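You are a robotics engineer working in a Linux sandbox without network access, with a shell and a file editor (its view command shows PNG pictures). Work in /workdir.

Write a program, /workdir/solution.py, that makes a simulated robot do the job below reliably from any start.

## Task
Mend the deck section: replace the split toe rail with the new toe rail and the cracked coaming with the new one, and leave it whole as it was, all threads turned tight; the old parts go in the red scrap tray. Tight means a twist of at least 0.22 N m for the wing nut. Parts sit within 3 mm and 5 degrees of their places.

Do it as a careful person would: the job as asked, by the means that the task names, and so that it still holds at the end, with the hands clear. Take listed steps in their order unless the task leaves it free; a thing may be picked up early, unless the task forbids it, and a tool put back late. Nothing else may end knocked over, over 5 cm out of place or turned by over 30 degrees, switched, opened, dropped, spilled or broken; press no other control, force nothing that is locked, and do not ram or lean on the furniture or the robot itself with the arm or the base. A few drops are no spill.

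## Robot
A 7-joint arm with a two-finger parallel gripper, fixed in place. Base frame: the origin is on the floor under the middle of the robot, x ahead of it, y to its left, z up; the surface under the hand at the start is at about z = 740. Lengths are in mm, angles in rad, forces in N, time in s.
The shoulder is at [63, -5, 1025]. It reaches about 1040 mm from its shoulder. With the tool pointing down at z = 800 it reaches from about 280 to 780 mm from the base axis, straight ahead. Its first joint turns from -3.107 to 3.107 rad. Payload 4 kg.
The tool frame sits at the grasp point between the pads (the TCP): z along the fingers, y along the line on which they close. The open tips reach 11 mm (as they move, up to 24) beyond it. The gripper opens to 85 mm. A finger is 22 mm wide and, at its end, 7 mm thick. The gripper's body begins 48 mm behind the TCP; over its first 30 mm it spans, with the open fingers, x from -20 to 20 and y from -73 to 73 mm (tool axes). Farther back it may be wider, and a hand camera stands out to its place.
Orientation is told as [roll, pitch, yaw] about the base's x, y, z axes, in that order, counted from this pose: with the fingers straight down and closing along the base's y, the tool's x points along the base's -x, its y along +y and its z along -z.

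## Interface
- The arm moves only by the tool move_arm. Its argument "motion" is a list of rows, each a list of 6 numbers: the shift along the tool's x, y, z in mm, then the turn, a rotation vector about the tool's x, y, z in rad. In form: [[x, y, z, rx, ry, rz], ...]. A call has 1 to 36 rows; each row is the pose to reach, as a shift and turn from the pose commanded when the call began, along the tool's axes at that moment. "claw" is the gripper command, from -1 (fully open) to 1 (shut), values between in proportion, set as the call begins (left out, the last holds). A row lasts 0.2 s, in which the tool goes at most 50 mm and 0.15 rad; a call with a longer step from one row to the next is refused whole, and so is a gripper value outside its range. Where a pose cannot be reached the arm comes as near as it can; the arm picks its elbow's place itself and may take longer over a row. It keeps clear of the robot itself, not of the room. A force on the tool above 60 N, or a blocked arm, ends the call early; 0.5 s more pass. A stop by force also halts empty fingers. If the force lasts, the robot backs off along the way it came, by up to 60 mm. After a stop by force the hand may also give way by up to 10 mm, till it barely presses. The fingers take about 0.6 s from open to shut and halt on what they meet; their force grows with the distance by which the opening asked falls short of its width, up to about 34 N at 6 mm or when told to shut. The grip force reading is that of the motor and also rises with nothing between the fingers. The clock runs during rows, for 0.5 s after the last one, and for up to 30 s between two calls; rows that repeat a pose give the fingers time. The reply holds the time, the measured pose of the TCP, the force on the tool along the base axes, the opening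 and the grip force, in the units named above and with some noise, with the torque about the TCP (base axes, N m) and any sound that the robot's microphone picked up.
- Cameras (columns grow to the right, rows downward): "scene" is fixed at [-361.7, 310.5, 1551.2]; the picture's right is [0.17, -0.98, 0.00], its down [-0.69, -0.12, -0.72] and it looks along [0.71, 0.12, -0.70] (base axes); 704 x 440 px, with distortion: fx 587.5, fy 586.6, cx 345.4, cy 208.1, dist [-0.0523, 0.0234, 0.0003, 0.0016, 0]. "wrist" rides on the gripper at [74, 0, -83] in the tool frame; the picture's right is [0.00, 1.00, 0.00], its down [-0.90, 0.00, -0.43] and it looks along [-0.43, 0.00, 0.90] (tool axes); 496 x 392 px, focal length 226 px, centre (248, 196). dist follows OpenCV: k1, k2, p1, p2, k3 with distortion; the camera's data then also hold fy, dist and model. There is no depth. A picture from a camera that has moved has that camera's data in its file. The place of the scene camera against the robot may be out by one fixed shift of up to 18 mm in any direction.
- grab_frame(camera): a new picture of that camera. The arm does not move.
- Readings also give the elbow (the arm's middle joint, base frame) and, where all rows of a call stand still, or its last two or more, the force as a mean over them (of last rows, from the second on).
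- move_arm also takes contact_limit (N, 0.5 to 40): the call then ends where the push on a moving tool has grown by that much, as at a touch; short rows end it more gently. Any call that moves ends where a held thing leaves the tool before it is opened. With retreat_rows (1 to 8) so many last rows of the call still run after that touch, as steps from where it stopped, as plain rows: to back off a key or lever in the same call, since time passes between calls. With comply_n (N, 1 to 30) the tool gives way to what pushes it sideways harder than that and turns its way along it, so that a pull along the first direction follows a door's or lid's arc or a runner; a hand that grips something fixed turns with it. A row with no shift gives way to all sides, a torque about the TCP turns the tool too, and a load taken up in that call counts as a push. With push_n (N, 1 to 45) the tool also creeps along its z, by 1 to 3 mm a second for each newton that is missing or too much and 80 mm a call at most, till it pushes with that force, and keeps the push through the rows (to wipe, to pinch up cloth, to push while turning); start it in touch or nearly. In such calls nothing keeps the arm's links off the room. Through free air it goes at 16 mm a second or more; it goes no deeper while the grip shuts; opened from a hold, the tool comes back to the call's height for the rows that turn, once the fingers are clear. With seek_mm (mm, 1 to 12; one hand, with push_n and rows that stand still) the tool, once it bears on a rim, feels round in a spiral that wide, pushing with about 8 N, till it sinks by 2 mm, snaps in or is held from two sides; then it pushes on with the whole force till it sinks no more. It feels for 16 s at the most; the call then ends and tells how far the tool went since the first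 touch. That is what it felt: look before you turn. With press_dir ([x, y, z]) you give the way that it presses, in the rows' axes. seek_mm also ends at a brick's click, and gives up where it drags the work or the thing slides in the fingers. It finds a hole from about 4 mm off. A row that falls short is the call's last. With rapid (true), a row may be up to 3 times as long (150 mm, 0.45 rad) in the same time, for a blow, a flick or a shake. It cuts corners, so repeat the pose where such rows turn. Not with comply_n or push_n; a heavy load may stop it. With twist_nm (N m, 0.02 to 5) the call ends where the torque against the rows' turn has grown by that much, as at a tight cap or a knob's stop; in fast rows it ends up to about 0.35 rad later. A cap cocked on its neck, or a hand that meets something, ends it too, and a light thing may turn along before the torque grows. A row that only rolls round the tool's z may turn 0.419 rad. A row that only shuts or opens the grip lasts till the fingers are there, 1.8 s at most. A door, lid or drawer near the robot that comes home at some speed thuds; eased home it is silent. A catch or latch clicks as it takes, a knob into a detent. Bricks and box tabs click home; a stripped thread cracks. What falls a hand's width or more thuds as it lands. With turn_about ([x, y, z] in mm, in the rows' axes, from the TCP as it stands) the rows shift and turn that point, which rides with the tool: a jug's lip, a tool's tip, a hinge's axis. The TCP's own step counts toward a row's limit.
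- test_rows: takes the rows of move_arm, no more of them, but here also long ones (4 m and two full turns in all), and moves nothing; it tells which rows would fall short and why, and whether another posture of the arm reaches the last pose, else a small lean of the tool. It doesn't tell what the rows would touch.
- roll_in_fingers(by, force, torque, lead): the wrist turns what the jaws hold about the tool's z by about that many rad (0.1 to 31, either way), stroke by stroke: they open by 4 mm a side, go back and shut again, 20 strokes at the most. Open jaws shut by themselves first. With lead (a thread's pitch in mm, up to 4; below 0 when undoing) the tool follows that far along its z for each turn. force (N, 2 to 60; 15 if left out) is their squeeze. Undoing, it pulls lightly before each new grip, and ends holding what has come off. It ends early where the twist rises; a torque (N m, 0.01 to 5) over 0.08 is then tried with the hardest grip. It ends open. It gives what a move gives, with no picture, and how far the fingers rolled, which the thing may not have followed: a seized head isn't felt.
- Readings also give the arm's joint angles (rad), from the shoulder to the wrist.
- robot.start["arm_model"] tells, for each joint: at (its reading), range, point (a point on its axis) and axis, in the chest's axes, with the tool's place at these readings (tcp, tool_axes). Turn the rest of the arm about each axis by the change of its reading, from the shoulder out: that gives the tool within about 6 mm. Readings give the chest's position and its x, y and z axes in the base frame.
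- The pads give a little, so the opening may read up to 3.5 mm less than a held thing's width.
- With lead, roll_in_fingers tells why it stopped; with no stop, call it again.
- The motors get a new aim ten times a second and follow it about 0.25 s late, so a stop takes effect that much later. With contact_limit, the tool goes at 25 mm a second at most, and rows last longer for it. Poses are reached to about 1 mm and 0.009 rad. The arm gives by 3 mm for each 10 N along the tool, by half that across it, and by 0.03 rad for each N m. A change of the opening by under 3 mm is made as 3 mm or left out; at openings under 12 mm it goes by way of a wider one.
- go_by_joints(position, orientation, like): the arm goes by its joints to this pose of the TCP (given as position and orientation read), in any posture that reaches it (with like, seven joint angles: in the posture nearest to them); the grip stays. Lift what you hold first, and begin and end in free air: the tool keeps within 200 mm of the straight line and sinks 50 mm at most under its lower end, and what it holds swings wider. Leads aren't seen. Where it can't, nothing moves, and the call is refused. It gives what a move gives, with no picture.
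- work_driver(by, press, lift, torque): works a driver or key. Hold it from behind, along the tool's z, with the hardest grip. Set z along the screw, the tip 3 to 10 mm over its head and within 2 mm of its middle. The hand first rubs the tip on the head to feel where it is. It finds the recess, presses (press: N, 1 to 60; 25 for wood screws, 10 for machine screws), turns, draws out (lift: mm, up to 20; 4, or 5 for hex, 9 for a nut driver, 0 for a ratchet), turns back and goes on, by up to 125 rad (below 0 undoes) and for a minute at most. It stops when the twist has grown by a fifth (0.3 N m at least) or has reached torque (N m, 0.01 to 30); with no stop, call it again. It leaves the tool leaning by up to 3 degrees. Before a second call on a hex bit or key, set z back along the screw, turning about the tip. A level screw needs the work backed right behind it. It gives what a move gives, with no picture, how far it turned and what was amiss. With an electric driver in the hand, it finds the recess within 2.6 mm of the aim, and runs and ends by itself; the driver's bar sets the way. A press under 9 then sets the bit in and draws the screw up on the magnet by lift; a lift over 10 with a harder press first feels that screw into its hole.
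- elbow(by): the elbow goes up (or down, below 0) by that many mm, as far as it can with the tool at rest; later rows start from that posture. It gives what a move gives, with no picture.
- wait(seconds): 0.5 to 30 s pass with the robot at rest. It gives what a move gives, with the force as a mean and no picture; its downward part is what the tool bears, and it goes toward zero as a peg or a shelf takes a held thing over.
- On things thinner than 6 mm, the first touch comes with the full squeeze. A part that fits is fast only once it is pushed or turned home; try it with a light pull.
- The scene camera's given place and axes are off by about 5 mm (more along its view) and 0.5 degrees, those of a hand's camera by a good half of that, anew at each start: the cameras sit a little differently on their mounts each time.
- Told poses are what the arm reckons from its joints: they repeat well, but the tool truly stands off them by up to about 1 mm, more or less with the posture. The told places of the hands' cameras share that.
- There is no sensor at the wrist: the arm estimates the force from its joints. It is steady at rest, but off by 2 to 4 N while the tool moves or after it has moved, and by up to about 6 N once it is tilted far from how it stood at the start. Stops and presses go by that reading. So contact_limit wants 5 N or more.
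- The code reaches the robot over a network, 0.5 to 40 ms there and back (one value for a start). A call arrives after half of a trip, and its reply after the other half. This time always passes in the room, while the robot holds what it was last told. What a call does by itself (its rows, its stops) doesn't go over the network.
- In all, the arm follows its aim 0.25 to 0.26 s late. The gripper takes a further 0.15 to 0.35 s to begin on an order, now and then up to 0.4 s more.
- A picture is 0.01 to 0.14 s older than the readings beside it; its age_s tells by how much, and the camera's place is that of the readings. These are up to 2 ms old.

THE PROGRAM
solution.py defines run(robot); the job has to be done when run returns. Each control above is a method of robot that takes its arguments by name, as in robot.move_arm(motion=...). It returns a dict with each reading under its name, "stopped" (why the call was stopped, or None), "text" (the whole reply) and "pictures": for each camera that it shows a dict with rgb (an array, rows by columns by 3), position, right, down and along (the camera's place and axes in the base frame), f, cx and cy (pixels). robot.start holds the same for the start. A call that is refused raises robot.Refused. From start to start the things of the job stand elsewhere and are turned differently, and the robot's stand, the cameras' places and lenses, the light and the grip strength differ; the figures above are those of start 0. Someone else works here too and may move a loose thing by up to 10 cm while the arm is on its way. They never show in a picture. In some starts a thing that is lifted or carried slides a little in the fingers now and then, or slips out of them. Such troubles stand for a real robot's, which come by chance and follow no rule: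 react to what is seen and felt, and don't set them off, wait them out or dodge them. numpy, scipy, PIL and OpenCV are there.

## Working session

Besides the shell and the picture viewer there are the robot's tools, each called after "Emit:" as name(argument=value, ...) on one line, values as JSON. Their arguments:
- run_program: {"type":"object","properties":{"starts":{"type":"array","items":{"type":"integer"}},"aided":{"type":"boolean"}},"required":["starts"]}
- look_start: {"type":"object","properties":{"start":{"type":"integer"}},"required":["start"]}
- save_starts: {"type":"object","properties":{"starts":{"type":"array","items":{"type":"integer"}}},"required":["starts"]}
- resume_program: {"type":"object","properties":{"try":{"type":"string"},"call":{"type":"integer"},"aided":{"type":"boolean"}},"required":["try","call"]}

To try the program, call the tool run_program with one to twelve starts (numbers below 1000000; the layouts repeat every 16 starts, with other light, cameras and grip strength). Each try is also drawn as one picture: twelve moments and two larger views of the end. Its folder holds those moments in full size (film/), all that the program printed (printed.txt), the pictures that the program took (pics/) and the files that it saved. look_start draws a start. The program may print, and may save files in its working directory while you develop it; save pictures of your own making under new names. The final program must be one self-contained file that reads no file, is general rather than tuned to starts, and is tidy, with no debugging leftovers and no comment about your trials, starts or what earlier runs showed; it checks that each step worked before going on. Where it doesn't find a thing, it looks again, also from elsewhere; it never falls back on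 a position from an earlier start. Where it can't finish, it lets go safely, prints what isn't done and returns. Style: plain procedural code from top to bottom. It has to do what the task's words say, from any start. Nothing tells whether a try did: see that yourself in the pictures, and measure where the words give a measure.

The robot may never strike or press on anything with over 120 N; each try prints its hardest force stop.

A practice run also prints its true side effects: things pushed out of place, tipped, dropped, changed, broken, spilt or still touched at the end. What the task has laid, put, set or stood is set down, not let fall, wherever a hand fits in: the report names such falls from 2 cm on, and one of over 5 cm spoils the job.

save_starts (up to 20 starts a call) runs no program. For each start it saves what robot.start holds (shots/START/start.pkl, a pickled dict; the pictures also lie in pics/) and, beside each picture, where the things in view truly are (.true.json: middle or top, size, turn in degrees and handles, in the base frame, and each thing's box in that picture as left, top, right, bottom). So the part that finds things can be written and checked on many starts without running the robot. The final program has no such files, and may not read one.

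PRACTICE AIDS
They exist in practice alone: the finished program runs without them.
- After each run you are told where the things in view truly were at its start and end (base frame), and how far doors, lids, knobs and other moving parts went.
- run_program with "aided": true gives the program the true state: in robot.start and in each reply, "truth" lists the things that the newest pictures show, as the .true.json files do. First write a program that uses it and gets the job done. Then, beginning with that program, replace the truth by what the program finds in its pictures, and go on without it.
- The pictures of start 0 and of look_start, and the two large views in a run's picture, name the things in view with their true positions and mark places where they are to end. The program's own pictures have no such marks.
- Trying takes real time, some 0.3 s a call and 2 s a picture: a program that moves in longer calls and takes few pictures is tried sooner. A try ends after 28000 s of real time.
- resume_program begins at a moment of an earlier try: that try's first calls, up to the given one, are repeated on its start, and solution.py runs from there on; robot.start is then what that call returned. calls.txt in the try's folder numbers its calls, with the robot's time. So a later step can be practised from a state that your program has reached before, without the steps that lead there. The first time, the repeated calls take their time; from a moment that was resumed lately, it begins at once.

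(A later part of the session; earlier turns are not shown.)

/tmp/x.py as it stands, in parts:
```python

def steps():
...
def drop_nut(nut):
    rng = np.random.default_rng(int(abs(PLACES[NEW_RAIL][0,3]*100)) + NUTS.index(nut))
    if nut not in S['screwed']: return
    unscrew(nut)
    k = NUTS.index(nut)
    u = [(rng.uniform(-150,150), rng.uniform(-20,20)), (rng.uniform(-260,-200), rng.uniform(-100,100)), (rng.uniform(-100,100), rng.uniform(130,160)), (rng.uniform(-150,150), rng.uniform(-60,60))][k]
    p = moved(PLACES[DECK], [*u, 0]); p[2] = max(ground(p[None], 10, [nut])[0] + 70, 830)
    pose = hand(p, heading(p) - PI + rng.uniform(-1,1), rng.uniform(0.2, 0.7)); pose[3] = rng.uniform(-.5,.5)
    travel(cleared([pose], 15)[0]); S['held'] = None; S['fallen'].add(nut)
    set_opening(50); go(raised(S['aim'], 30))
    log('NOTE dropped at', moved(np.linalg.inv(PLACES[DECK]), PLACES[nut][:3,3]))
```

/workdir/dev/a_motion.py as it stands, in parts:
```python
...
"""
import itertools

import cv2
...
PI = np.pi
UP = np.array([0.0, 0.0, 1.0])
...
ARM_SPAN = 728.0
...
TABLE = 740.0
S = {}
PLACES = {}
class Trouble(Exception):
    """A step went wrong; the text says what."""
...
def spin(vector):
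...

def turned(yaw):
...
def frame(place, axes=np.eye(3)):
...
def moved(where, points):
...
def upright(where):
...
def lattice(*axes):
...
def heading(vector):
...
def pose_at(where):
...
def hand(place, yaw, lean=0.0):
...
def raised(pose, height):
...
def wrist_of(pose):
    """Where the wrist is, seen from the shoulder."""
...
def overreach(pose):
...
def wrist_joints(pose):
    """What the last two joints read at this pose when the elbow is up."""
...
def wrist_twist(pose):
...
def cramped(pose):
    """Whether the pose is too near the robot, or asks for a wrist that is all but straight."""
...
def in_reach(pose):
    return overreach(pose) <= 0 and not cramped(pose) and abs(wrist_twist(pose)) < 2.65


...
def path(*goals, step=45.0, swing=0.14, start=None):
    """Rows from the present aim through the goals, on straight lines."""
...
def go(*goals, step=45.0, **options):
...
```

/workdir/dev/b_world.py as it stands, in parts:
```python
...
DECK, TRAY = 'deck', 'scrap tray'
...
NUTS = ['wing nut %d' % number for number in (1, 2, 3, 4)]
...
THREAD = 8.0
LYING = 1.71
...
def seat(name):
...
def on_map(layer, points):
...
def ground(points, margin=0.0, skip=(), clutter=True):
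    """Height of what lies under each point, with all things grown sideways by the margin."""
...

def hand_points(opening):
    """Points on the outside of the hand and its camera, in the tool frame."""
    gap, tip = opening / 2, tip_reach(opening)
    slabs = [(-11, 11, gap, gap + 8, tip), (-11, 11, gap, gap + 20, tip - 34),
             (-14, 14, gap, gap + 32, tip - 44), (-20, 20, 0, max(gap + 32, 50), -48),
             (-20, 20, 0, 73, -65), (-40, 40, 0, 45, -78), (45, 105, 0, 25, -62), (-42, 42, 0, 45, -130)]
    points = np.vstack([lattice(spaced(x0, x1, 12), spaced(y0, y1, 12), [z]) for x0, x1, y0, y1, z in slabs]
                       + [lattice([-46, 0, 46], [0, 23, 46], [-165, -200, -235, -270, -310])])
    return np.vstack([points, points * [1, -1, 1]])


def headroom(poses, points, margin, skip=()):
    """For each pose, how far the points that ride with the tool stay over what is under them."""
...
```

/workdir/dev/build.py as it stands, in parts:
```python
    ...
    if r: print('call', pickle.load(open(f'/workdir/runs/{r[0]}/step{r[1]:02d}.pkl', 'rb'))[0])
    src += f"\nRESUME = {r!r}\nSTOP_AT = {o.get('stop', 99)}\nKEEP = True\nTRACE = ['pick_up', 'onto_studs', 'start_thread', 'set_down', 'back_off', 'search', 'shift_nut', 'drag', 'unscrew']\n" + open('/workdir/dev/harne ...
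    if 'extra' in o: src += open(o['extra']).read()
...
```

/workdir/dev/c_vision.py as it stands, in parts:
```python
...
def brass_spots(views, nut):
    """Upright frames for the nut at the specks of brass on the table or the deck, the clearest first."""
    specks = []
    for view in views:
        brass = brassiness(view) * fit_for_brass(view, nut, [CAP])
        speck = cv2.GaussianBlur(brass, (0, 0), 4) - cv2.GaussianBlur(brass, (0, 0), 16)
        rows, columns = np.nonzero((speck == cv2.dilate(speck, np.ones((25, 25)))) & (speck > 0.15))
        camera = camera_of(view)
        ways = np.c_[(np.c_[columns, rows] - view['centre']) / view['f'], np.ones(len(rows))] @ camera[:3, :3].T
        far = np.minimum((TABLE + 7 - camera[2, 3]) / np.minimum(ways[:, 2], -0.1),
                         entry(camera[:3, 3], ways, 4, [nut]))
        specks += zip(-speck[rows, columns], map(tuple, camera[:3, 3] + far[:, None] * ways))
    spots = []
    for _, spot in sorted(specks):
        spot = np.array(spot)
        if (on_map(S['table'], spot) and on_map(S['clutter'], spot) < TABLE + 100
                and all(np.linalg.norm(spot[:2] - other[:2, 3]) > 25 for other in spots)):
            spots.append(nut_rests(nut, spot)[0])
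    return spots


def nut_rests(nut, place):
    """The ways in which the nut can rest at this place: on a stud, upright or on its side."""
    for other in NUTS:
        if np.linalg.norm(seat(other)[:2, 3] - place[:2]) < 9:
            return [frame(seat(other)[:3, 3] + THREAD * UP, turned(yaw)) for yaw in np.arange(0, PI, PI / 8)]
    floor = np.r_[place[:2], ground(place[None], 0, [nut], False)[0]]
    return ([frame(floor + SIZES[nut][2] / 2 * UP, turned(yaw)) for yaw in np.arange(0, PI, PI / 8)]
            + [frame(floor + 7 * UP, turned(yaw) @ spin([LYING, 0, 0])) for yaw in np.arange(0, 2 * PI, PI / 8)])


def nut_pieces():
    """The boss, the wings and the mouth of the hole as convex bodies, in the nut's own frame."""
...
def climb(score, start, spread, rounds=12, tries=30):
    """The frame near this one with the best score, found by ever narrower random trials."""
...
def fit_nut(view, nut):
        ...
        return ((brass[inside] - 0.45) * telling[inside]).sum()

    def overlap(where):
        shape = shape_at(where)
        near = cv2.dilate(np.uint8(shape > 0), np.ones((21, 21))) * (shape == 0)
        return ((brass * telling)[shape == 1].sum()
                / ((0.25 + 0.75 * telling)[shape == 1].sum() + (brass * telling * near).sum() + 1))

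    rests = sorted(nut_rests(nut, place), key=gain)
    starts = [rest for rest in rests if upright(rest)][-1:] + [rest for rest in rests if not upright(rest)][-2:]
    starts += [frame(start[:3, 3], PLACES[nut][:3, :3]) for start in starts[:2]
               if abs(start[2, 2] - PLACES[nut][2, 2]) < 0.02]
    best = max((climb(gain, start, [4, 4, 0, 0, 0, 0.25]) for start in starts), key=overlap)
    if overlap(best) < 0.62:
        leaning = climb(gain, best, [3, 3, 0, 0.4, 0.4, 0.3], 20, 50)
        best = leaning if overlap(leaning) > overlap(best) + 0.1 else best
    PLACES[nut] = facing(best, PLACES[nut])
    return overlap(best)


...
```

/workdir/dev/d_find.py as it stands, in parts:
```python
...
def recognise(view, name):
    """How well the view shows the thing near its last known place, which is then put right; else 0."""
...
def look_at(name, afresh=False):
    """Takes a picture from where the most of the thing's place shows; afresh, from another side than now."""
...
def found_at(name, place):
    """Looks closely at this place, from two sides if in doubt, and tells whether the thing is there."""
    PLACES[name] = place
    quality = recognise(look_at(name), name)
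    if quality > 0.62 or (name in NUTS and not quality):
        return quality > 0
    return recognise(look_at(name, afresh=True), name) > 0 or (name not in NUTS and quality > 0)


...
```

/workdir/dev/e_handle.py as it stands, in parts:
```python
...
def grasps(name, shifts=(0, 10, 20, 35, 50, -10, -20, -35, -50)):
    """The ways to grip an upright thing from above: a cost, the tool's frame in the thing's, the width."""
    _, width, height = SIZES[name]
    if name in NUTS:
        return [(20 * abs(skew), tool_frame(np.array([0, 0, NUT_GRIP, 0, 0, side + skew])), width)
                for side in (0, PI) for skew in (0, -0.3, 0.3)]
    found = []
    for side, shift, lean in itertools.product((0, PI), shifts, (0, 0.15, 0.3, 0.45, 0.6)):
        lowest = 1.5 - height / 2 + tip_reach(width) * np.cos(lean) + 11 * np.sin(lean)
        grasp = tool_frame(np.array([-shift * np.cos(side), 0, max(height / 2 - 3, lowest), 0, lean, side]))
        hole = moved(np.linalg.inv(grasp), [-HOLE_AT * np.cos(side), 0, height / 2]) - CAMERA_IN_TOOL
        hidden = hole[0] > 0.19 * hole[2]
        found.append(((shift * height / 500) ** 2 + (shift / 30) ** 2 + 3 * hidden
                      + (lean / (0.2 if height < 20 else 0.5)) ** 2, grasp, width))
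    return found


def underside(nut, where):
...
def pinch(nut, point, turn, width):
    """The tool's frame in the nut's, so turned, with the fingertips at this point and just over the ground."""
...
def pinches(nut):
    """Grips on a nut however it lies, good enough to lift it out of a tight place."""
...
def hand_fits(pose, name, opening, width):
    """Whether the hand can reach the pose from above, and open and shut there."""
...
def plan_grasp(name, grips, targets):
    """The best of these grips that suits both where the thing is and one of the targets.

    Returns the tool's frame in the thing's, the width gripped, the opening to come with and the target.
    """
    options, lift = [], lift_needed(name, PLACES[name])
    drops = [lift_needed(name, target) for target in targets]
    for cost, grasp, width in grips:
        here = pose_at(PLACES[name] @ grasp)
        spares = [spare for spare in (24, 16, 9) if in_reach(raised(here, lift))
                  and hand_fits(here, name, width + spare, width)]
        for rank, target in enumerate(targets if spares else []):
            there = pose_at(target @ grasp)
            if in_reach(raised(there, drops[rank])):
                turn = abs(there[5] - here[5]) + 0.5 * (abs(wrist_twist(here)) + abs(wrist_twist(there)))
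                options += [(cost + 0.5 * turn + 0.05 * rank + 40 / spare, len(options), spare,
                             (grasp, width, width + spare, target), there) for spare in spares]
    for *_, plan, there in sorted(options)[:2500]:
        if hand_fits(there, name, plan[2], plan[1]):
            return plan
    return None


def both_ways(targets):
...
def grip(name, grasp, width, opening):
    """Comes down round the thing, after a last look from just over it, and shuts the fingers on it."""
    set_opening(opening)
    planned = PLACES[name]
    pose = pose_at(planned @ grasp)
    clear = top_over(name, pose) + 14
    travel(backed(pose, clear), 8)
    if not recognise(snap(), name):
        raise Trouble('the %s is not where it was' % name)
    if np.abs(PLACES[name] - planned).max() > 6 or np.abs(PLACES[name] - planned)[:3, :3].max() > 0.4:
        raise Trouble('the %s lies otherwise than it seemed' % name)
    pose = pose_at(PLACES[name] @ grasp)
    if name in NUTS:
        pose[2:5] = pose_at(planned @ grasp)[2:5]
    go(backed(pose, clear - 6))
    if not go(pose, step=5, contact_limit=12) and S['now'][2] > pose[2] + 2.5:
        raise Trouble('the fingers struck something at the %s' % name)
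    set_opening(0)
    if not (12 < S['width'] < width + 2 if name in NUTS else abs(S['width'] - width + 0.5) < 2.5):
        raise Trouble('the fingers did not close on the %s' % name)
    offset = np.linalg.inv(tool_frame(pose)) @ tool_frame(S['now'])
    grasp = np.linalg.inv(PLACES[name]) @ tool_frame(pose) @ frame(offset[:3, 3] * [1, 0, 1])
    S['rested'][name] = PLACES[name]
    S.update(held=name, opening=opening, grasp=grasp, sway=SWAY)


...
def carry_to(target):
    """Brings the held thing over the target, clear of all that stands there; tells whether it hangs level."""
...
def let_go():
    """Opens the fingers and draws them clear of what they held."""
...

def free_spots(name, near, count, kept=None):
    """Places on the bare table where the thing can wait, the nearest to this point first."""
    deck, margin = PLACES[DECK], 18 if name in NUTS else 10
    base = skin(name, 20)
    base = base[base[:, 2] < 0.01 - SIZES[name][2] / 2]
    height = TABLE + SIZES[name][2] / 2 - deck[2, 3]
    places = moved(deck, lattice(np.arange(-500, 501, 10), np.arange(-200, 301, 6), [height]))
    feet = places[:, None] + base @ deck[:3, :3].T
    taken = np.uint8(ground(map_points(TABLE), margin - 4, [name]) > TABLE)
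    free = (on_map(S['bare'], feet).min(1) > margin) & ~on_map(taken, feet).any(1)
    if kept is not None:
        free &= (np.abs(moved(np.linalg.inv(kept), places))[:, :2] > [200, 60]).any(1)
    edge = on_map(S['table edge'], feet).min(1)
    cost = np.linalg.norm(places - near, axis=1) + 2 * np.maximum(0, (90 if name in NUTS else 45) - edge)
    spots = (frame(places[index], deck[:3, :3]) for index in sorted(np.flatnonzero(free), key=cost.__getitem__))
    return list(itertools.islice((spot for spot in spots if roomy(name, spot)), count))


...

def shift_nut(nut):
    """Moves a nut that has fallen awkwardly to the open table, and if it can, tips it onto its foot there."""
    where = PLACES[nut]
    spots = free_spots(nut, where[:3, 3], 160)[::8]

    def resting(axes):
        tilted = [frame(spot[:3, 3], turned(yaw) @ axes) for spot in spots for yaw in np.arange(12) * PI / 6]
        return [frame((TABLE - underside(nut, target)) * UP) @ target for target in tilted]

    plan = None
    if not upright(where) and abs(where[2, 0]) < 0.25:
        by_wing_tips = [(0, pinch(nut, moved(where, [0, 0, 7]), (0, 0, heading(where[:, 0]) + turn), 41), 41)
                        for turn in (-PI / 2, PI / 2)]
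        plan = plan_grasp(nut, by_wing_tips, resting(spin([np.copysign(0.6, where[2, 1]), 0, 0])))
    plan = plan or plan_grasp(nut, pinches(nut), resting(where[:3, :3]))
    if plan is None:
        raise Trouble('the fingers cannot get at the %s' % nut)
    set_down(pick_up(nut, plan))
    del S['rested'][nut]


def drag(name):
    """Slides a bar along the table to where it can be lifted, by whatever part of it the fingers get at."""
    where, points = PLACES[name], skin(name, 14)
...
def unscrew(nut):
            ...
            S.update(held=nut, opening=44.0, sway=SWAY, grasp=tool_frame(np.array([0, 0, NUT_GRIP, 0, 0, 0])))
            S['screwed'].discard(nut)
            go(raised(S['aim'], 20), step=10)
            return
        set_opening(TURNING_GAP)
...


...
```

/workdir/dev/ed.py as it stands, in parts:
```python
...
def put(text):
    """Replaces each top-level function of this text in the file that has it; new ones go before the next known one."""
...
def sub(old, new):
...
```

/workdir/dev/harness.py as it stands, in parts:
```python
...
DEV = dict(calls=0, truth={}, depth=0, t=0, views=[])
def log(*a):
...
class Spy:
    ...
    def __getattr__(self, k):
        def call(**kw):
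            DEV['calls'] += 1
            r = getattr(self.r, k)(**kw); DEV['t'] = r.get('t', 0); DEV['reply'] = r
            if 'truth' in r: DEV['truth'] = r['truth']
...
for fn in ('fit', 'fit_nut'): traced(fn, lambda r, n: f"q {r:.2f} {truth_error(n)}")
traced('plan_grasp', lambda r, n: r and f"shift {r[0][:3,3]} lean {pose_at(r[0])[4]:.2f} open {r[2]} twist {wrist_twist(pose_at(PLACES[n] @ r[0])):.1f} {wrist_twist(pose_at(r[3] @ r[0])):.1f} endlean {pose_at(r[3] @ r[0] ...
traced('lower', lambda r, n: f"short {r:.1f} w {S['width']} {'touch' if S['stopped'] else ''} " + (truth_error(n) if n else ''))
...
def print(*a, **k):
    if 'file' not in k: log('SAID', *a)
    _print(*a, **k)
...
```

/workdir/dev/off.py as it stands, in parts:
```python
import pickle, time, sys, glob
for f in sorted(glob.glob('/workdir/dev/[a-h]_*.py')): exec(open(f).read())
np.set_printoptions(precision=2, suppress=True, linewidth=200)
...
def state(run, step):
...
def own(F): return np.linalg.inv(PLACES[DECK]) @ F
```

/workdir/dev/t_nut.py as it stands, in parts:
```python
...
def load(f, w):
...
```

```bash
cd /workdir; cat > /tmp/e.py <<'EOF'
import sys; sys.path.insert(0,'/workdir/dev')
from ed import *
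put('''
def nut_rests(nut, place):
    """The ways in which the nut can rest at this place: on a stud, or on its foot, its wings or its side."""
    yaws = np.arange(0, PI, PI / 8)
    for other in NUTS:
        if np.linalg.norm(seat(other)[:2, 3] - place[:2]) < 9:
            return [[frame(seat(other)[:3, 3] + THREAD * UP, turned(yaw)) for yaw in yaws]]
    floor = np.r_[place[:2], ground(place[None], 0, [nut], False)[0]]
    return [[frame(floor + height * UP, turned(yaw) @ spin([roll, 0, 0])) for yaw in yaws]
            for roll, height in ((0, 10.5), (PI, 10.5), (LYING, 7), (-LYING, 7))]
''')
sub('nut_rests(nut, spot)[0])','nut_rests(nut, spot)[0][0])')
sub('''    rests = sorted(nut_rests(nut, place), key=gain)
    starts = [rest for rest in rests if upright(rest)][-1:] + [rest for rest in rests if not upright(rest)][-2:]
    starts += [frame(start[:3, 3], PLACES[nut][:3, :3]) for start in starts[:2]
               if abs(start[2, 2] - PLACES[nut][2, 2]) < 0.02]
    best = max((climb(gain, start, [4, 4, 0, 0, 0, 0.25]) for start in starts), key=overlap)
''','''    def alike(where):
        return np.abs(where[2, :3] - PLACES[nut][2, :3]).max() < 0.05

    starts = [max(rests, key=gain) for rests in nut_rests(nut, place)]
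    starts += [frame(start[:3, 3], PLACES[nut][:3, :3]) for start in starts if alike(start)]
    best = max((climb(gain, start, [4, 4, 0, 0, 0, 0.25]) for start in starts),
               key=lambda where: overlap(where) + 0.04 * alike(where))
''')
sub('def free_spots(name, near, count, kept=None):', 'def free_spots(name, near, count, kept=None, apart=1):')
sub('lattice(np.arange(-500, 501, 10), np.arange(-200, 301, 6), [height])', 'lattice(np.arange(-500, 501, 10 * apart), np.arange(-200, 301, 6 * apart), [height])')
sub('abs(wrist_twist(pose)) < 2.65', 'abs(wrist_twist(pose)) < 2.7')
put('''
def shift_nut(nut):
    """Moves a nut that has fallen awkwardly to the open table, and if it can, tips it toward its foot there."""
    where = PLACES[nut]
    spots = free_spots(nut, where[:3, 3], 30, apart=4)

    def resting(axes):
        tilted = [frame(spot[:3, 3], turned(yaw) @ axes) for spot in spots for yaw in np.arange(12) * PI / 6]
        return [frame((TABLE - underside(nut, target)) * UP) @ target for target in tilted]

    plan, roll = None, np.arctan2(where[2, 1], where[2, 2])
    if not upright(where) and abs(where[2, 0]) < 0.25:
        by_wing_tips = [(3 * lean, pinch(nut, moved(where, [0, 0, 7 - 18 * lean]),
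                                         (0, -lean, heading(where[:, 0]) + turn), 41), 41)
                        for turn in (-PI / 2, PI / 2) for lean in (0, 0.15, 0.3)]
        tipped = 0.6 if abs(roll) < 2.2 else 2.4
        plan = plan_grasp(nut, by_wing_tips, resting(spin([np.copysign(tipped, roll), 0, 0])))
    plan = plan or plan_grasp(nut, pinches(nut), resting(where[:3, :3])[::5])
    if plan is None:
        raise Trouble('the fingers cannot get at the %s' % nut)
    set_down(pick_up(nut, plan))
    del S['rested'][nut]
''')
sub("12 < S['width'] < width + 2 if name in NUTS", "6 < S['width'] < width + 4 if name in NUTS")
h = open('/workdir/dev/harness.py').read()
h = h.replace("log('SAID', *a)", "log('SAID', *a, S.get('width'))").replace("DEV['calls'] += 1\n", "DEV['calls'] += 1\n").replace("DEV['t'] = r.get('t', 0)", "DEV['t'] = r.get('t', DEV['t'])").replace("lean {pose_at(r[0])[4]:.2f}", "lean {pose_at(PLACES[n] @ r[0])[4]:.2f}")
open('/workdir/dev/harness.py','w').write(h)
EOF
python /tmp/e.py; cat > /tmp/t.py <<'EOF'
exec(open('/workdir/dev/off.py').read())
from multiprocessing import Pool
def job(a):
    run, x, y, roll, yaw = a
    state(run, 1); nut=NUTS[0]; D=PLACES[DECK]
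    p = moved(D,[x,y,0]); p[2] = ground(p[None],0,[nut],False)[0] + (7 if roll==LYING else 10.5)
    PLACES[nut] = frame(p, D[:3,:3]@turned(yaw)@spin([roll,0,0]))
    if ground(moved(PLACES[nut], np.vstack(nut_pieces())),0,[nut]).max() > p[2]: return '.'
    global set_down, pick_up
    out = []
    def pick_up(n, plan): out.append(plan); return plan[3]
    def set_down(t): S['rested'][nut] = t
    t0=time.process_time()
    try: shift_nut(nut)
    except Trouble: return 'X'
    return 'R' if abs(out[0][3][2,2]-PLACES[nut][2,2])>0.1 else 'p'
for run in ('023_start0','023_start5','023_start9'):
    ys = (-140,-85,-30,-10,10,28,76,85,110,150)
    jobs = [(run,x,y,roll,yaw) for y in ys for x,roll,yaw in ((0,LYING,0),(90,LYING,0.8),(-50,LYING,1.6),(50,LYING,2.6),(-90,LYING,4),(30,PI,0.2),(0,0,1.2))]
    with Pool(8) as P: r = P.map(job, jobs)
    print(run, [(y, ''.join(r[7*i:7*i+7])) for i,y in enumerate(ys)])
EOF
nproc; time python /tmp/t.py
```

```text
2
023_start0 [(-140, 'ppppppp'), (-85, 'p....p.'), (-30, '.....X.'), (-10, 'pXppppp'), (10, 'ppppppp'), (28, '.....X.'), (76, '.......'), (85, 'p..ppp.'), (110, 'p..p.p.'), (150, 'ppRRRpp')]
023_start5 [(-140, 'ppppppp'), (-85, 'p....p.'), (-30, '.....X.'), (-10, 'ppppppp'), (10, 'ppppppp'), (28, '.....p.'), (76, '.......'), (85, 'p..ppp.'), (110, 'p..p.p.'), (150, 'ppRpppp')]
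023_start9 [(-140, 'ppppppp'), (-85, 'p....p.'), (-30, '.....X.'), (-10, 'ppppppp'), (10, 'ppppppp'), (28, '.....p.'), (76, '.......'), (85, 'p..XXX.'), (110, 'p..p.p.'), (150, 'ppppppp')]
real	8m59.767s
user	17m24.652s
sys	0m3.222s
```

```bash
cd /workdir; cat > /tmp/t.py <<'EOF'
exec(open('/workdir/dev/off.py').read())
state('023_start9', 1); nut=NUTS[0]
D=PLACES[DECK]
where = PLACES[nut] = frame(moved(D,[0,150,-14]), D[:3,:3]@spin([LYING,0,0]))
t0=time.time(); spots = free_spots(nut, where[:3, 3], 30, apart=4); print(time.time()-t0, [own(s)[:2,3].round() for s in spots[::3]])
def resting(axes):
    tilted = [frame(spot[:3, 3], turned(yaw) @ axes) for spot in spots for yaw in np.arange(12) * PI / 6]
    return [frame((TABLE - underside(nut, target)) * UP) @ target for target in tilted]
T = resting(spin([0.6,0,0]))
for turn in (-PI/2, PI/2):
  for lean in (0,.15,.3):
    g = pinch(nut, moved(where,[0,0,7-18*lean]), (0,-lean,heading(where[:,0])+turn), 41)
    p = pose_at(where@g)
    P = [pose_at(t@g) for t in T]
    print('here', p, in_reach(p), wrist_twist(p).round(2), headroom([p], hand_points(57), 2.5,[nut]), headroom([p], hand_points(41), 2.5,[nut]), 'there lean', P[0][4].round(2), sum(in_reach(q) for q in P), sum(abs(wrist_twist(q))<2.9 and not cramped(q) and overreach(q)<0 for q in P), headroom(P[:40], hand_points(41), 2.5,[nut]).max())
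EOF
python /tmp/t.py
```

```text
1.0677502155303955 [array([ -20., -152.]), array([-420.,   40.]), array([-420.,   16.]), array([-420.,   -8.]), array([-140., -152.]), array([ 180., -152.]), array([-180., -152.]), array([-460.,  -56.]), array([-500.,   -8.]), array([-500.,  -56.])]
here [648.06 436.61 763.15   0.     0.    -2.35] False 0.15 [4.45] [1.] there lean -1.11 135 135 -39.736267059175475
here [652.29 440.85 764.55  -0.    -0.15  -2.35] False 0.14 [4.41] [1.] there lean -1.26 112 112 -59.005214396030055
here [656.46 445.03 765.41   0.    -0.3   -2.35] False 0.14 [4.3] [1.] there lean -1.41 99 99 -76.62341924029249
here [648.06 436.61 763.15   0.     0.    -5.5 ] False -2.99 [-52.85] [-52.85] there lean 1.11 77 120 7.041142760934349
here [647.61 436.16 764.55  -0.    -0.15  -5.5 ] False -2.97 [-66.05] [-66.05] there lean 0.96 102 140 6.2186713796299955
here [647.22 435.76 765.41   0.    -0.3   -5.5 ] False -2.92 [-77.29] [-77.29] there lean 0.81 125 153 5.5821546307512335
```

```bash
cd /workdir; cat > /tmp/e.py <<'EOF'
import sys; sys.path.insert(0,'/workdir/dev')
from ed import *
put('''
def shift_nut(nut):
    """Moves a nut that has fallen awkwardly to the open table, and if it can, tips it toward its foot there."""
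    where = PLACES[nut]
    spots = free_spots(nut, where[:3, 3], 30, apart=4)

    def resting(axes):
        tilted = [frame(spot[:3, 3], turned(yaw) @ axes) for spot in spots for yaw in np.arange(12) * PI / 6]
        return [frame((TABLE - underside(nut, target)) * UP) @ target for target in tilted]

    def handy(target):
        pose = hand(target[:3, 3] + 18 * UP, heading(-target[:, 2]))
        return abs(target[2, 2]) > 0.7 or (abs(wrist_twist(pose)) < 1.8 and hand_fits(pose, nut, 80, 41))

    plan, roll = None, np.arctan2(where[2, 1], where[2, 2])
    if not upright(where) and abs(where[2, 0]) < 0.25:
        by_wing_tips = [(3 * lean, pinch(nut, moved(where, [0, 0, 7 - 18 * lean]),
                                         (0, -lean, heading(where[:, 0]) + turn), 41), 41)
                        for turn in (-PI / 2, PI / 2) for lean in (0, 0.15, 0.3)]
        rolls = [np.copysign(0.6, roll)] if abs(roll) < 2.6 else [2.4, -2.4]
        plan = plan_grasp(nut, by_wing_tips, [target for end in rolls for target in resting(spin([end, 0, 0]))])
    plan = plan or plan_grasp(nut, pinches(nut), list(filter(handy, resting(where[:3, :3])))[:40])
    if plan is None:
        raise Trouble('the fingers cannot get at the %s' % nut)
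    set_down(pick_up(nut, plan))
    del S['rested'][nut]
''')
sub('''        spares = [spare for spare in (24, 16, 9) if in_reach(raised(here, lift))
                  and hand_fits(here, name, width + spare, width)]
''','''        spares = list(itertools.takewhile(lambda spare: in_reach(raised(here, lift))
                                          and hand_fits(here, name, width + spare, width), (9, 16, 24)))
''')
sub('''def hand_points(opening):''','''@functools.lru_cache(maxsize=None)
def hand_points(opening):''')
sub('import itertools\n','import functools\nimport itertools\n')
EOF
python /tmp/e.py; sed -i 's/travel(cleared(\[pose\], 15)\[0\]); /travel(cleared([pose], 15)[0]) if ground(p[None], 40, [nut])[0] < 950 else None; /' /tmp/x.py;  python dev/build.py extra=/tmp/x.py
```

```text
(no output)
```

Emit:
run_program(starts=[0,9], aided=true)

```text
start 0: the program ran to its end; ended at 1498 s after 838 calls; force stops 0; side effects: none; picture: runs/024_start0/film.png
truly, at the start (base frame, mm): new toe rail middle [205.0, 627.0, 759.0], turned 49.0 degrees; sheet track middle [295.0, 366.0, 825.0], turned -45.0 degrees; new coaming middle [156.0, 725.0, 782.0], turned 32.0 degrees; coaming cap middle [373.0, 443.0, 872.0], turned -45.0 degrees; wing nut middle [224.0, 436.0, 840.0], turned -45.0 degrees; wing nut middle [366.0, 295.0, 840.0], turned -45.0 degrees; wing nut middle [302.0, 514.0, 888.0], turned -45.0 degrees; wing nut middle [443.0, 373.0, 888.0], turned -45.0 degrees; split toe rail middle [295.0, 366.0, 801.0], turned -45.0 degrees; cracked coaming middle [373.0, 443.0, 824.0], turned -45.0 degrees; red scrap tray top [583.0, 209.0, 744.0], turned -45.0 degrees; red scrap tray middle [583.0, 209.0, 757.0], turned -45.0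 degrees
truly, at the end (base frame, mm): new toe rail middle [205.0, 627.0, 759.0], turned 49.0 degrees; sheet track middle [295.0, 366.0, 825.0], turned -45.0 degrees; new coaming middle [156.0, 725.0, 782.0], turned 32.0 degrees; coaming cap middle [372.0, 443.0, 872.0], turned -45.0 degrees; wing nut middle [86.0, 584.0, 751.0], turned 135.0 degrees; wing nut middle [502.0, 447.0, 751.0], turned 140.0 degrees; wing nut middle [302.0, 514.0, 888.0], turned -45.0 degrees; wing nut middle [471.0, 425.0, 751.0], turned -55.0 degrees; split toe rail middle [295.0, 366.0, 801.0], turned -45.0 degrees; cracked coaming middle [373.0, 443.0, 824.0], turned -45.0 degrees; red scrap tray top [583.0, 209.0, 744.0], turned -45.0 degrees; red scrap tray middle [583.0, 209.0, 757.0], turned -45.0 degrees
Trouble: the wing nut 1 slipped out of the fingers.
Trouble: the wing nut 1 does not come to lie where it can be gripped.
Trouble: the wing nut 1 does not come to lie where it can be gripped.
Trouble: the wing nut 1 does not come to lie where it can be gripped.
Trouble: the wing nut 3 slipped out of the fingers.
Trouble: the wing nut 3 does not come to lie where it can be gripped.
Trouble: the arm was stopped on its way: out of reach.
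Trouble: there is no free spot for the wing nut 3.
Trouble: there is no free spot for the wing nut 3.
Trouble: there is no free spot for the wing nut 3.
Trouble: there is no free spot for the wing nut 3.
Not done: wing nut 3.
Not done: wing nut 4.
Not done: wing nut 4.

start 9: the program ran to its end; ended at 2732 s after 1790 calls; force stops 0; side effects: none; picture: runs/024_start9/film.png
truly, at the start (base frame, mm): new toe rail middle [406.0, 532.0, 759.0], turned 44.0 degrees; sheet track middle [507.0, 295.0, 825.0], turned -45.0 degrees; new coaming middle [350.0, 617.0, 782.0], turned -135.0 degrees; coaming cap middle [585.0, 373.0, 872.0], turned -45.0 degrees; wing nut middle [436.0, 366.0, 840.0], turned -45.0 degrees; wing nut middle [578.0, 224.0, 840.0], turned -45.0 degrees; wing nut middle [514.0, 443.0, 888.0], turned -45.0 degrees; wing nut middle [655.0, 302.0, 888.0], turned -45.0 degrees; split toe rail middle [507.0, 295.0, 801.0], turned -45.0 degrees; cracked coaming middle [585.0, 373.0, 824.0], turned -45.0 degrees; red scrap tray top [795.0, 138.0, 744.0], turned -45.0 degrees
truly, at the end (base frame, mm): new toe rail middle [406.0, 532.0, 759.0], turned 44.0 degrees; sheet track middle [507.0, 295.0, 825.0], turned -45.0 degrees; new coaming middle [350.0, 617.0, 782.0], turned -135.0 degrees; coaming cap middle [585.0, 373.0, 872.0], turned -45.0 degrees; wing nut middle [357.0, 475.0, 789.0], turned -11.0 degrees; wing nut middle [508.0, 167.0, 751.0], turned -45.0 degrees; wing nut middle [514.0, 443.0, 888.0], turned -45.0 degrees; wing nut middle [655.0, 302.0, 888.0], turned -45.0 degrees; split toe rail middle [507.0, 295.0, 801.0], turned -45.0 degrees; cracked coaming middle [585.0, 373.0, 824.0], turned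 -45.0 degrees; red scrap tray top [795.0, 138.0, 744.0], turned -45.0 degrees
Trouble: the wing nut 2 was not found.
Trouble: the fingers cannot get at the wing nut 2.
Trouble: the wing nut 2 was not found.
Trouble: the wing nut 2 was not found.
Trouble: the wing nut 2 was not found.
Trouble: the wing nut 2 was not found.
Not done: wing nut 2.
Not done: wing nut 3.
Not done: wing nut 3.
Not done: wing nut 4.
Not done: wing nut 4.
```

```bash
cd /workdir; cat > /tmp/f.sh <<'EOF'
python dev/lg.py $1 $2 $3 | grep -v "torque\|None\|free_spots\|> \|unscrew" | sed 's/wing nut /n/g; s/plan_grasp/PLAN/; s/fit_nut//; s/shift \[[^]]*\]//'
EOF
sh /tmp/f.sh 024_start0 95 270 | cut -c1-130| head -48
```

```text
## 024_start0  838   1498 
 96 179 ! move_arm [255.0, 501.5, 933.1] w 50.0 ['heard: thud']
 97 179 NOTE dropped at [-122.8 23.3 160.9]
 97 179 === STEP 1 ready_nut n1
 110 201  n1 q 0.72 at [-110.1 24.5 28. ] yaw -56 up -0.14 err [0.2 3.7 2.5] -0.7 tilt 71 
 110 201 PLAN n1  lean -0.30 open 65 twist 2.1 2.3 endlean -0.30 
 114 212  n1 q 0.68 at [-109. 27.4 28. ] yaw -65 up -0.14 err [-2.3 3.4 4.7] -10.0 tilt 71 
 121 225 lower n1 short 6.5 w 15.6 touch at [-180.1 159.9 -14.2] yaw -56 up -0.14 err [-3.7 13.5 5.8] 12.3 tilt 122 
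 127 237  n1 q 0.85 at [-189.9 162.9 -14. ] yaw -54 up -0.14 err [-0.2 -0.2 1.6] -0.9 tilt 98 
 127 237 PLAN n1  lean 0.00 open 65 twist -1.3 2.0 endlean 1.11 
 131 242  n1 q 0.86 at [-190.2 162.1 -14. ] yaw -46 up -0.14 err [ 0.4 -0.1 0.9] 6.8 tilt 98 
 136 256 ! move_arm stopped in row 36: the held thing left the tool; the commanded pose is [352.8, 606.8, 829.7] w 0.0 []
 136 256 SAID Trouble: the n1 slipped out of the fingers. 0.0
 153 285  n1 q 0.83 at [-142.9 131.8 -14. ] yaw -26 up -0.14 err [1.2 0. 0.3] 1.1 tilt 98 
 153 285 PLAN n1  lean 0.00 open 65 twist -0.3 -1.4 endlean 0.00 
 157 296  n1 q 0.82 at [-142.8 130.8 -14. ] yaw -38 up -0.14 err [1.9 0.1 0.8] -10.5 tilt 98 
 164 307 lower n1 short 8.7 w 14.8 touch at [-180.1 159.9 -13.5] yaw -86 up -0.13 err [ 5.5 -3.7 -1. ] 33.8 tilt 71 
 169 313  n1 q 0.85 at [-189.1 164.6 -14. ] yaw -129 up -0.14 err [-1.5 0.1 0.4] 2.4 tilt 98 
 169 313 PLAN n1  lean 0.00 open 50 twist 0.5 2.0 endlean 1.11 
 174 323  n1 q 0.85 at [-188.6 163.7 -14. ] yaw -138 up -0.14 err [-1.1 -0. -0.3] -6.6 tilt 98 
 181 336 lower n1 short 6.8 w 40.5 touch at [-139.3 160. -8.4] yaw -75 up 0.83 err [ 0.8 -0.2 -0.4] 9.2 tilt 32 
 187 343  n1 q 0.79 at [-132.5 162.1 -10.5] yaw -87 up 1.00 err [ 0.8 0.5 -0.5] 0.0 tilt 0 
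 187 343 PLAN n1  lean 0.00 open 65 twist 1.3 1.3 endlean 0.00 [6.8s]
 191 355  n1 q 0.81 at [-131.4 162.4 -10.5] yaw -87 up 1.00 err [ 0.6 1.7 -0.5] 0.7 tilt 0 
 198 365 lower n1 short 8.3 w 40.5 touch at [-139.9 160.3 -10.6] yaw -87 up 1.00 err [-0.1 1.7 -0.6] -0.1 tilt 2 
 203 370  n1 q 0.76 at [-141.4 158.8 -10.5] yaw -88 up 1.00 err [ 0.7 0.9 -0.5] -0.8 tilt 0 
 203 370 PLAN n1  lean 0.30 open 44.0 twist -0.5 -0.5 endlean 0.30 [7.0s]
 207 385  n1 q 0.78 at [-141.2 159.7 -10.5] yaw -88 up 1.00 err [-0.2 1.1 -0.5] -0.5 tilt 0 
 214 395 lower n1 short 8.3 w 14.5 at [-139.8 162.1 -10.8] yaw -88 up 1.00 err [ 0.9 0.4 -0.8] 0.2 tilt 1 
 219 400  n1 q 0.76 at [-139. 161.9 -10.5] yaw -88 up 1.00 err [ 0.3 0.4 -0.5] -0.1 tilt 0 
 219 400 PLAN n1  lean 0.00 open 65 twist 1.3 1.3 endlean 0.00 [7.3s]
 223 415  n1 q 0.81 at [-137.5 161.7 -10.5] yaw -87 up 1.00 err [ 0.6 2. -0.5] 1.1 tilt 0 
 230 425 lower n1 short 7.7 w 40.8 touch at [-139.9 159.9 -10.5] yaw -88 up 1.00 err [-0.4 2.4 -0.5] 1.0 tilt 2 
 235 430  n1 q 0.76 at [-141.4 158.7 -10.5] yaw -89 up 1.00 err [ 0. 0.2 -0.5] -0.0 tilt 0 
 235 430 PLAN n1  lean 0.30 open 44.0 twist -0.5 -0.5 endlean 0.30 [7.6s]
 239 445  n1 q 0.77 at [-141.2 159.1 -10.5] yaw -89 up 1.00 err [-0.4 0.4 -0.5] -0.1 tilt 0 
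 247 458 lower n1 short 8.2 w 14.5 touch at [-139.5 160.8 -10.8] yaw -90 up 1.00 err [-0. -0. -0.8] -0.4 tilt 2 
 249 461 SAID Trouble: the n1 does not come to lie where it can be gripped. 44.0
 254 465  n1 q 0.76 at [-139.2 160.8 -10.5] yaw -90 up 1.00 err [ 0.7 1. -0.5] -0.5 tilt 0 
 254 465 PLAN n1  lean 0.00 open 65 twist 1.2 1.2 endlean 0.00 [7.6s]
 258 480  n1 q 0.81 at [-137.6 161. -10.5] yaw -89 up 1.00 err [ 0.6 2.5 -0.5] 0.5 tilt 0 
 265 490 lower n1 short 7.8 w 40.8 touch at [-139.9 160.2 -10.5] yaw -90 up 1.00 err [-0.8 2.4 -0.5] 0.5 tilt 2 
 270 494  n1 q 0.74 at [-141.6 158.7 -10.5] yaw -90 up 1.00 err [ 0.7 0.7 -0.5] 0.1 tilt 0 
 270 494 PLAN n1  lean 0.30 open 44.0 twist -0.6 -0.6 endlean 0.30 [7.5s]
```

```bash
cd /workdir; sh /tmp/f.sh 024_start0 560 840 | cut -c1-170| grep -v " q 0.[78]" | head -30; sh /tmp/f.sh 024_start9 95 1000 | grep -v " q 0.[0-3]" | cut -c1-130| head -30
```

```text
## 024_start0  838   1498 
 576 1018 NOTE dropped at [-235.1 -65.8 70.6]
 576 1018 === STEP 3 ready_nut n2
 589 1038 PLAN n2  lean 0.00 open 65 twist 0.6 1.6 endlean 0.00 [4.6s]
 600 1062 lower n2 short 10.2 w 18.4 touch at [-300.3 -104.2 -11.6] yaw 136 up -0.14 err [ 3.5 -6.2 3.3] 21.0 tilt 79 
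 605 1066 PLAN n2  lean 0.00 open 65 twist -2.1 -2.5 endlean 1.11 
 617 1092 lower n2 short 7.8 w 40.5 touch at [-300.1 -103.7 -7.6] yaw 135 up 0.83 err [-0.3 -0.5 0.8] -10.2 tilt 34 
 622 1097 PLAN n2  lean 0.00 open 41.0 twist 0.2 1.1 endlean 0.00 
 631 1109 NOTE fetched 16.0 at [-305.2 -109.1 9.4] yaw 147 up 1.00 err [-1.6 -0.1 -0.6] -0.9 tilt 1
 635 1118 lower n2 short 7.6 w 16.0 touch at [-300.3 -49.7 -10.6] yaw 180 up 1.00 err [-2.1 -0.7 -0.6] -0.1 tilt 1 
 637 1120 === STEP 4 drop_nut n3
 652 1151 align_deck n3 [443.6 372.5] [335.4 405.7] -45.01 
 700 1248 ! move_arm stopped in row 14: the held thing left the tool; the commanded pose is [433.0, 445.2, 919.7] w 0.0 ['heard: thud']
 700 1248 SAID Trouble: the n3 slipped out of the fingers. 0.0
 702 1250 === STEP 5 ready_nut n3
 715 1270 PLAN n3  lean -0.30 open 65 twist 1.7 2.0 endlean 0.81 
 726 1291 lower n3 short 7.0 w 40.8 touch at [-140.9 159.5 -9. ] yaw 105 up 0.83 err [-0.1 0.9 -0.6] -1.9 tilt 60 
 731 1295 PLAN n3  lean -0.15 open 57 twist 1.3 1.7 endlean 0.61 
 742 1314 lower n3 short 11.4 w 11.2 touch at [-140.7 159.8 -3.6] yaw 75 up 0.83 err [-13.1 0.3 5.5] 25.2 tilt 50 
 748 1322 PLAN n3  lean 0.00 open 65 twist 0.4 0.3 endlean 0.00 [3.7s]
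 759 1343 lower n3 short 9.1 w 39.3 touch at [-180.8 160.8 -10.1] yaw 26 up 0.12 err [-2.9 -0.6 0.4] 5.5 tilt 83 
 765 1352  n3 q 0.57 at [-178. 163.2 -14. ] yaw -22 up -0.50 err [0.2 4.1 1.6] -39.3 tilt 98 
 769 1359 PLAN n3  lean 0.00 open 44.0 twist 1.4 1.4 endlean 0.00 [6.1s]
 781 1384 lower n3 short 7.7 w 18.0 touch at [-180.2 160.1 -14.1] yaw 15 up -0.14 err [ 1. 0.3 -1.2] 2.7 tilt 96 
 786 1392 PLAN n3  lean 0.00 open 44.0 twist -1.8 -1.3 endlean 0.00 [6.4s]
 798 1416 lower n3 short 7.4 w 17.7 touch at [-179.8 160.2 -13.9] yaw 38 up -0.14 err [-0. 0.3 -2.9] -0.7 tilt 96 
 803 1420 PLAN n3  lean 0.00 open 65 twist 0.3 2.2 endlean 1.11 
 814 1440 lower n3 short 6.9 w 40.8 touch at [ 60.4 208.5 -8.2] yaw 75 up 0.83 err [-0.1 0.6 0.1] 2.0 tilt 54 
 816 1442 SAID Trouble: the n3 does not come to lie where it can be gripped. 65.3
 822 1450 PLAN n3  lean -0.30 open 65 twist -1.5 -1.5 endlean -0.30 [4.3s]
## 024_start9 1790   2732 
 101 194 ! move_arm [639.2, 257.5, 936.5] w 49.9 ['heard: thud']
 102 194 NOTE dropped at [112.3 13.5 161.8]
 102 194 === STEP 1 ready_nut n1
 115 216  n1 q 0.66 at [77.5 27. 31.5] yaw -156 up 1.00 err [ 0.1 -0.4 -0.5] -1.7 tilt 0 
 115 216 PLAN n1  lean 0.60 open 65 twist 1.9 2.5 endlean 0.60 
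 119 225  n1 q 0.78 at [76.6 26.8 31.5] yaw -154 up 1.00 err [ 1. -0.6 -0.5] -0.4 tilt 0 
 126 238 lower n1 short 11.8 w 10.8 touch at [ 99.8 -152. -7.3] yaw -126 up 1.00 err [12.4 -2. 0.7] 8.1 tilt 21 
 132 245  n1 q 0.81 at [ 103.3 -144.7 -10.5] yaw -135 up 1.00 err [-0.1 -0.6 -0.5] 0.1 tilt 0 
 132 245 PLAN n1  lean 0.00 open 41.0 twist -0.3 -1.2 endlean 0.00 
 136 252  n1 q 0.81 at [ 103.1 -145.8 -10.5] yaw -135 up 1.00 err [ 0.9 0. -0.5] 0.1 tilt 0 
 140 257 NOTE fetched 16.1 at [ 102.8 -146.3 25.5] yaw -135 up 1.00 err [ 0.5 0.2 -0.5] 0.2 tilt 1
 144 266 lower n1 short 8.2 w 16.1 touch at [ 90.3 -146.3 -10.4] yaw 180 up 1.00 err [ 0.7 -0.2 -0.4] -0.2 tilt 1 
 146 268 === STEP 2 drop_nut n2
 161 294 align_deck n2 [436.3 365.5] [547.3 335. ] -45.01 
 211 397 NOTE dropped at [-243. -32.2 71.2]
 211 397 === STEP 3 ready_nut n2
 257 473  n2 q 0.44 at [234. 207.3 -6.5] yaw -146 up -0.09 err [-152.3 -37.7 -187.5] 33.5 tilt 0 
 284 517  n2 q 0.49 at [418. 430. -10.5] yaw -62 up 1.00 err [-186.1 457.2 -137.5] -62.3 tilt 0 
 284 517  n2 q 0.47 at [416. 412.3 -10.5] yaw -68 up 1.00 err [-212.8 429. -137.5] -67.8 tilt 0 
 318 578  n2 q 0.46 at [416.6 415. -10.5] yaw -69 up 1.00 err [-222.3 426.9 -137.5] -68.7 tilt 0 
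 318 578  n2 q 0.47 at [416.6 415.4 -10.5] yaw -68 up 1.00 err [-218.3 429.3 -137.5] -68.1 tilt 0 
 356 633  n2 q 0.52 at [ 37.7 336.5 -10.5] yaw 154 up 0.69 err [ 223.9 -226. -44.9] -25.6 tilt 0 
 356 633  n2 q 0.52 at [ 37.6 336.5 -10.5] yaw 155 up 0.69 err [ 223.1 -226.4 -46.8] -25.3 tilt 0 
 416 718  n2 q 0.41 at [ 230.7 -133.5 -6.5] yaw 151 up 0.09 err [ -14.7 -119.5 -71.8] -28.7 tilt 0 
 462 784 SAID Trouble: the n2 was not found. 49.9
 542 916  n2 q 0.48 at [417.7 426.8 -10.5] yaw -64 up 1.00 err [-200.2 448.3 -137.5] -64.5 tilt 0 
 542 916  n2 q 0.52 at [417.4 409.9 -14. ] yaw -90 up -0.14 err [-357.4 -183.7 -294.9] 89.9 tilt 0 
 576 978  n2 q 0.42 at [ 35.1 336.7 -10.5] yaw 173 up 1.00 err [ 100.8 -273.1 -137.5] -7.5 tilt 0 
 612 1026  n2 q 0.53 at [ 37.6 336.5 -10.5] yaw 156 up 0.69 err [ 220.4 -228.1 -51. ] -24.3 tilt 0 
```

```bash
cd /workdir; sh /tmp/f.sh 024_start0 820 832 | cut -c1-250 | head; python - <<'EOF'
import pickle, numpy as np
np.set_printoptions(precision=2, suppress=True, linewidth=200)
for a in pickle.load(open('/workdir/runs/024_start0/arm.pkl','rb')):
    if 822<=a[0]<=832 and a[1]!='grab_frame': print(a[0], np.array(a[3]).round(), np.array(a[4]), np.array(a[5]), np.array(a[6]).round())
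EOF
```

```text
## 024_start0  838   1498 
 822 1450  n3 q 0.87 at [ 53.7 211.8 -10.5] yaw 84 up -0.05 err [-1.3 -3.2 -0.7] 4.6 tilt 98 
 822 1450 PLAN n3  lean -0.30 open 65 twist -1.5 -1.5 endlean -0.30 [4.3s]
 826 1465  n3 q 0.83 at [ 53.5 211.5 -14. ] yaw 70 up -0.14 err [-0.4 0.1 -0.4] -9.4 tilt 98 
 832 1477 ! move_arm [469.8, 434.5, 969.3] w 18.4 ['out of reach, approached as far as the arm can: row 15 (row 15: joint 6 at its end (1 is at the shoulder); sho']
 832 1477 NOTE fell short [534.6 503. 796.3 0.4 -0.4 -4.1] [469.8 434.5 969.3 0.4 -0.4 -4.1] [ 0.6 1.2 -0.5 0.3 0. 2.1 -1.7] [-0.9, -0.7, 0.4]
 832 1477 SAID Trouble: the arm was stopped on its way: out of reach. 18.4
 832 1477 SAID Trouble: there is no free spot for the n3. 18.4
 832 1477 SAID Trouble: there is no free spot for the n3. 18.4
 832 1477 SAID Trouble: there is no free spot for the n3. 18.4
823 [552. 465. 815.] [ 0.    0.4  -1.05] [ 0.66  1.08  0.21  0.91 -0.63  1.22  1.78] [ 357.  222. 1223.]
824 [531. 509. 806.] [-0.   -0.3   2.25] [ 0.93  1.23  0.83  0.74 -1.07  1.48 -1.25] [ 305.  314. 1162.]
825 [531. 509. 806.] [-0.   -0.3   2.25] [ 0.93  1.23  0.83  0.74 -1.07  1.48 -1.25] [ 305.  314. 1162.]
827 [521. 506. 800.] [-0.  -0.3  2.1] [ 0.98  1.18  0.84  0.9  -1.09  1.38 -1.31] [ 283.  322. 1179.]
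828 [521. 506. 768.] [ 0.  -0.3  2.1] [ 0.98  1.23  0.81  0.92 -1.1   1.33 -1.29] [ 287.  326. 1163.]
829 [523. 507. 773.] [-0.01 -0.3   2.1 ] [ 0.98  1.22  0.81  0.92 -1.11  1.33 -1.28] [ 287.  325. 1166.]
830 [522. 506. 788.] [ 0.  -0.3  2.1] [ 0.98  1.2   0.82  0.9  -1.09  1.36 -1.31] [ 286.  322. 1174.]
831 [522. 507. 788.] [-0.  -0.3  2.1] [ 0.81  1.12  0.31  0.89 -0.63  1.19 -1.46] [ 325.  271. 1207.]
832 [470. 434. 969.] [ 0.36 -0.4   2.21] [ 0.57  1.19 -0.51  0.25  0.03  2.05 -1.7 ] [ 391.  206. 1184.]
```

```bash
cd /workdir; cat > /tmp/e.py <<'EOF'
import sys; sys.path.insert(0,'/workdir/dev')
from ed import *
put('''
def handy(nut, target):
    """Whether a nut that is let go like this comes to lie where it is easy to take up again."""
    if -0.95 < target[2, 2] < 0.8:
        yaws = [heading(-target[:, 2])]
    else:
        yaws = heading(target[:, 0]) + np.array([0, PI]) + PI / 2 * (target[2, 2] < 0)
    return any(in_reach(raised(pose, 50)) and abs(wrist_twist(pose)) < 2
               and headroom([pose], hand_points(60), 10, [nut])[0] > 0
               for pose in (hand(np.r_[target[:2, 3], TABLE + 26], yaw) for yaw in yaws))


def shift_nut(nut):
    """Moves a nut that has fallen awkwardly to the open table, and if it can, tips it toward its foot there."""
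    where = PLACES[nut]
    spots = free_spots(nut, where[:3, 3], 30, apart=4)

    def resting(axes):
        tilted = [frame(spot[:3, 3], turned(yaw) @ axes) for spot in spots for yaw in np.arange(12) * PI / 6]
        return [frame((TABLE - underside(nut, target)) * UP) @ target for target in tilted if handy(nut, target)]

    plan, roll = None, np.arctan2(where[2, 1], where[2, 2])
    if not upright(where) and abs(where[2, 0]) < 0.25:
        by_wing_tips = [(3 * lean, pinch(nut, moved(where, [0, 0, 7 - 18 * lean]),
                                         (0, -lean, heading(where[:, 0]) + turn), 41), 41)
                        for turn in (-PI / 2, PI / 2) for lean in (0, 0.15, 0.3)]
        rolls = [np.copysign(0.55, roll)] if abs(roll) < 2.6 else [2.4, -2.4]
        plan = plan_grasp(nut, by_wing_tips, [target for end in rolls for target in resting(spin([end, 0, 0]))])
    plan = plan or plan_grasp(nut, pinches(nut), resting(where[:3, :3])[:40])
    if plan is None:
        raise Trouble('the fingers cannot get at the %s' % nut)
    target = pick_up(nut, plan)
    carry_to(target)
    go(raised(pose_at(target @ S['grasp']), 1.5), step=3, contact_limit=8)
    let_go()
    del S['rested'][nut]


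def overreach(pose):
    """By about how much the pose is too far for the arm or for its wrist."""
    return max(np.linalg.norm(wrist_of(pose)) - ARM_SPAN, 300 * (wrist_joints(pose)[0] - 1.95))


def park(near, kept=None):
    """Sets what the hand holds down on a free spot of the table, or failing that where it came from."""
    name = S['held']
    options = [(abs(pose_at(spot @ S['grasp'])[5] - S['aim'][5]) + 0.1 * (rank // 2), rank, spot)
               for rank, spot in enumerate(both_ways(free_spots(name, near, 30, kept)))]
    for _, _, spot in sorted(options):
        pose = pose_at(spot @ S['grasp'])
        if in_reach(raised(pose, 50)) and hand_fits(pose, name, S['opening'], S['width']):
            return set_down(spot)
    if name not in S['rested']:
        raise Trouble('there is no free spot for the %s' % name)
    set_down(S['rested'][name])
''')
sub('''    pose = pose_at(PLACES[name] @ grasp)
    if name in NUTS:
        pose[2:5] = pose_at(planned @ grasp)[2:5]
''','''    if name in NUTS:
        turn = turned(heading(PLACES[name][:, 0]) - heading(planned[:, 0]))
        PLACES[name] = frame(np.r_[PLACES[name][:2, 3], planned[2, 3]], turn @ planned[:3, :3])
    pose = pose_at(PLACES[name] @ grasp)
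''')
sub("on_map(S['clutter'], spot) < TABLE + 100", "on_map(S['clutter'], spot) <= TABLE")
sub("recognise(look_at(name, afresh=True), name) > 0 or", "recognise(look_at(name, afresh=True), name) > 0.56 or")
sub("            S['screwed'].discard(nut)\n", "            S['screwed'].discard(nut)\n            S['rested'].pop(nut, None)\n")
EOF
python /tmp/e.py; sed -i 's/rng.uniform(-260,-200), rng.uniform(-100,100)/rng.uniform(-150,150), rng.uniform(-110,-60)/' /tmp/x.py;  python dev/build.py extra=/tmp/x.py
```

```text
(no output)
```

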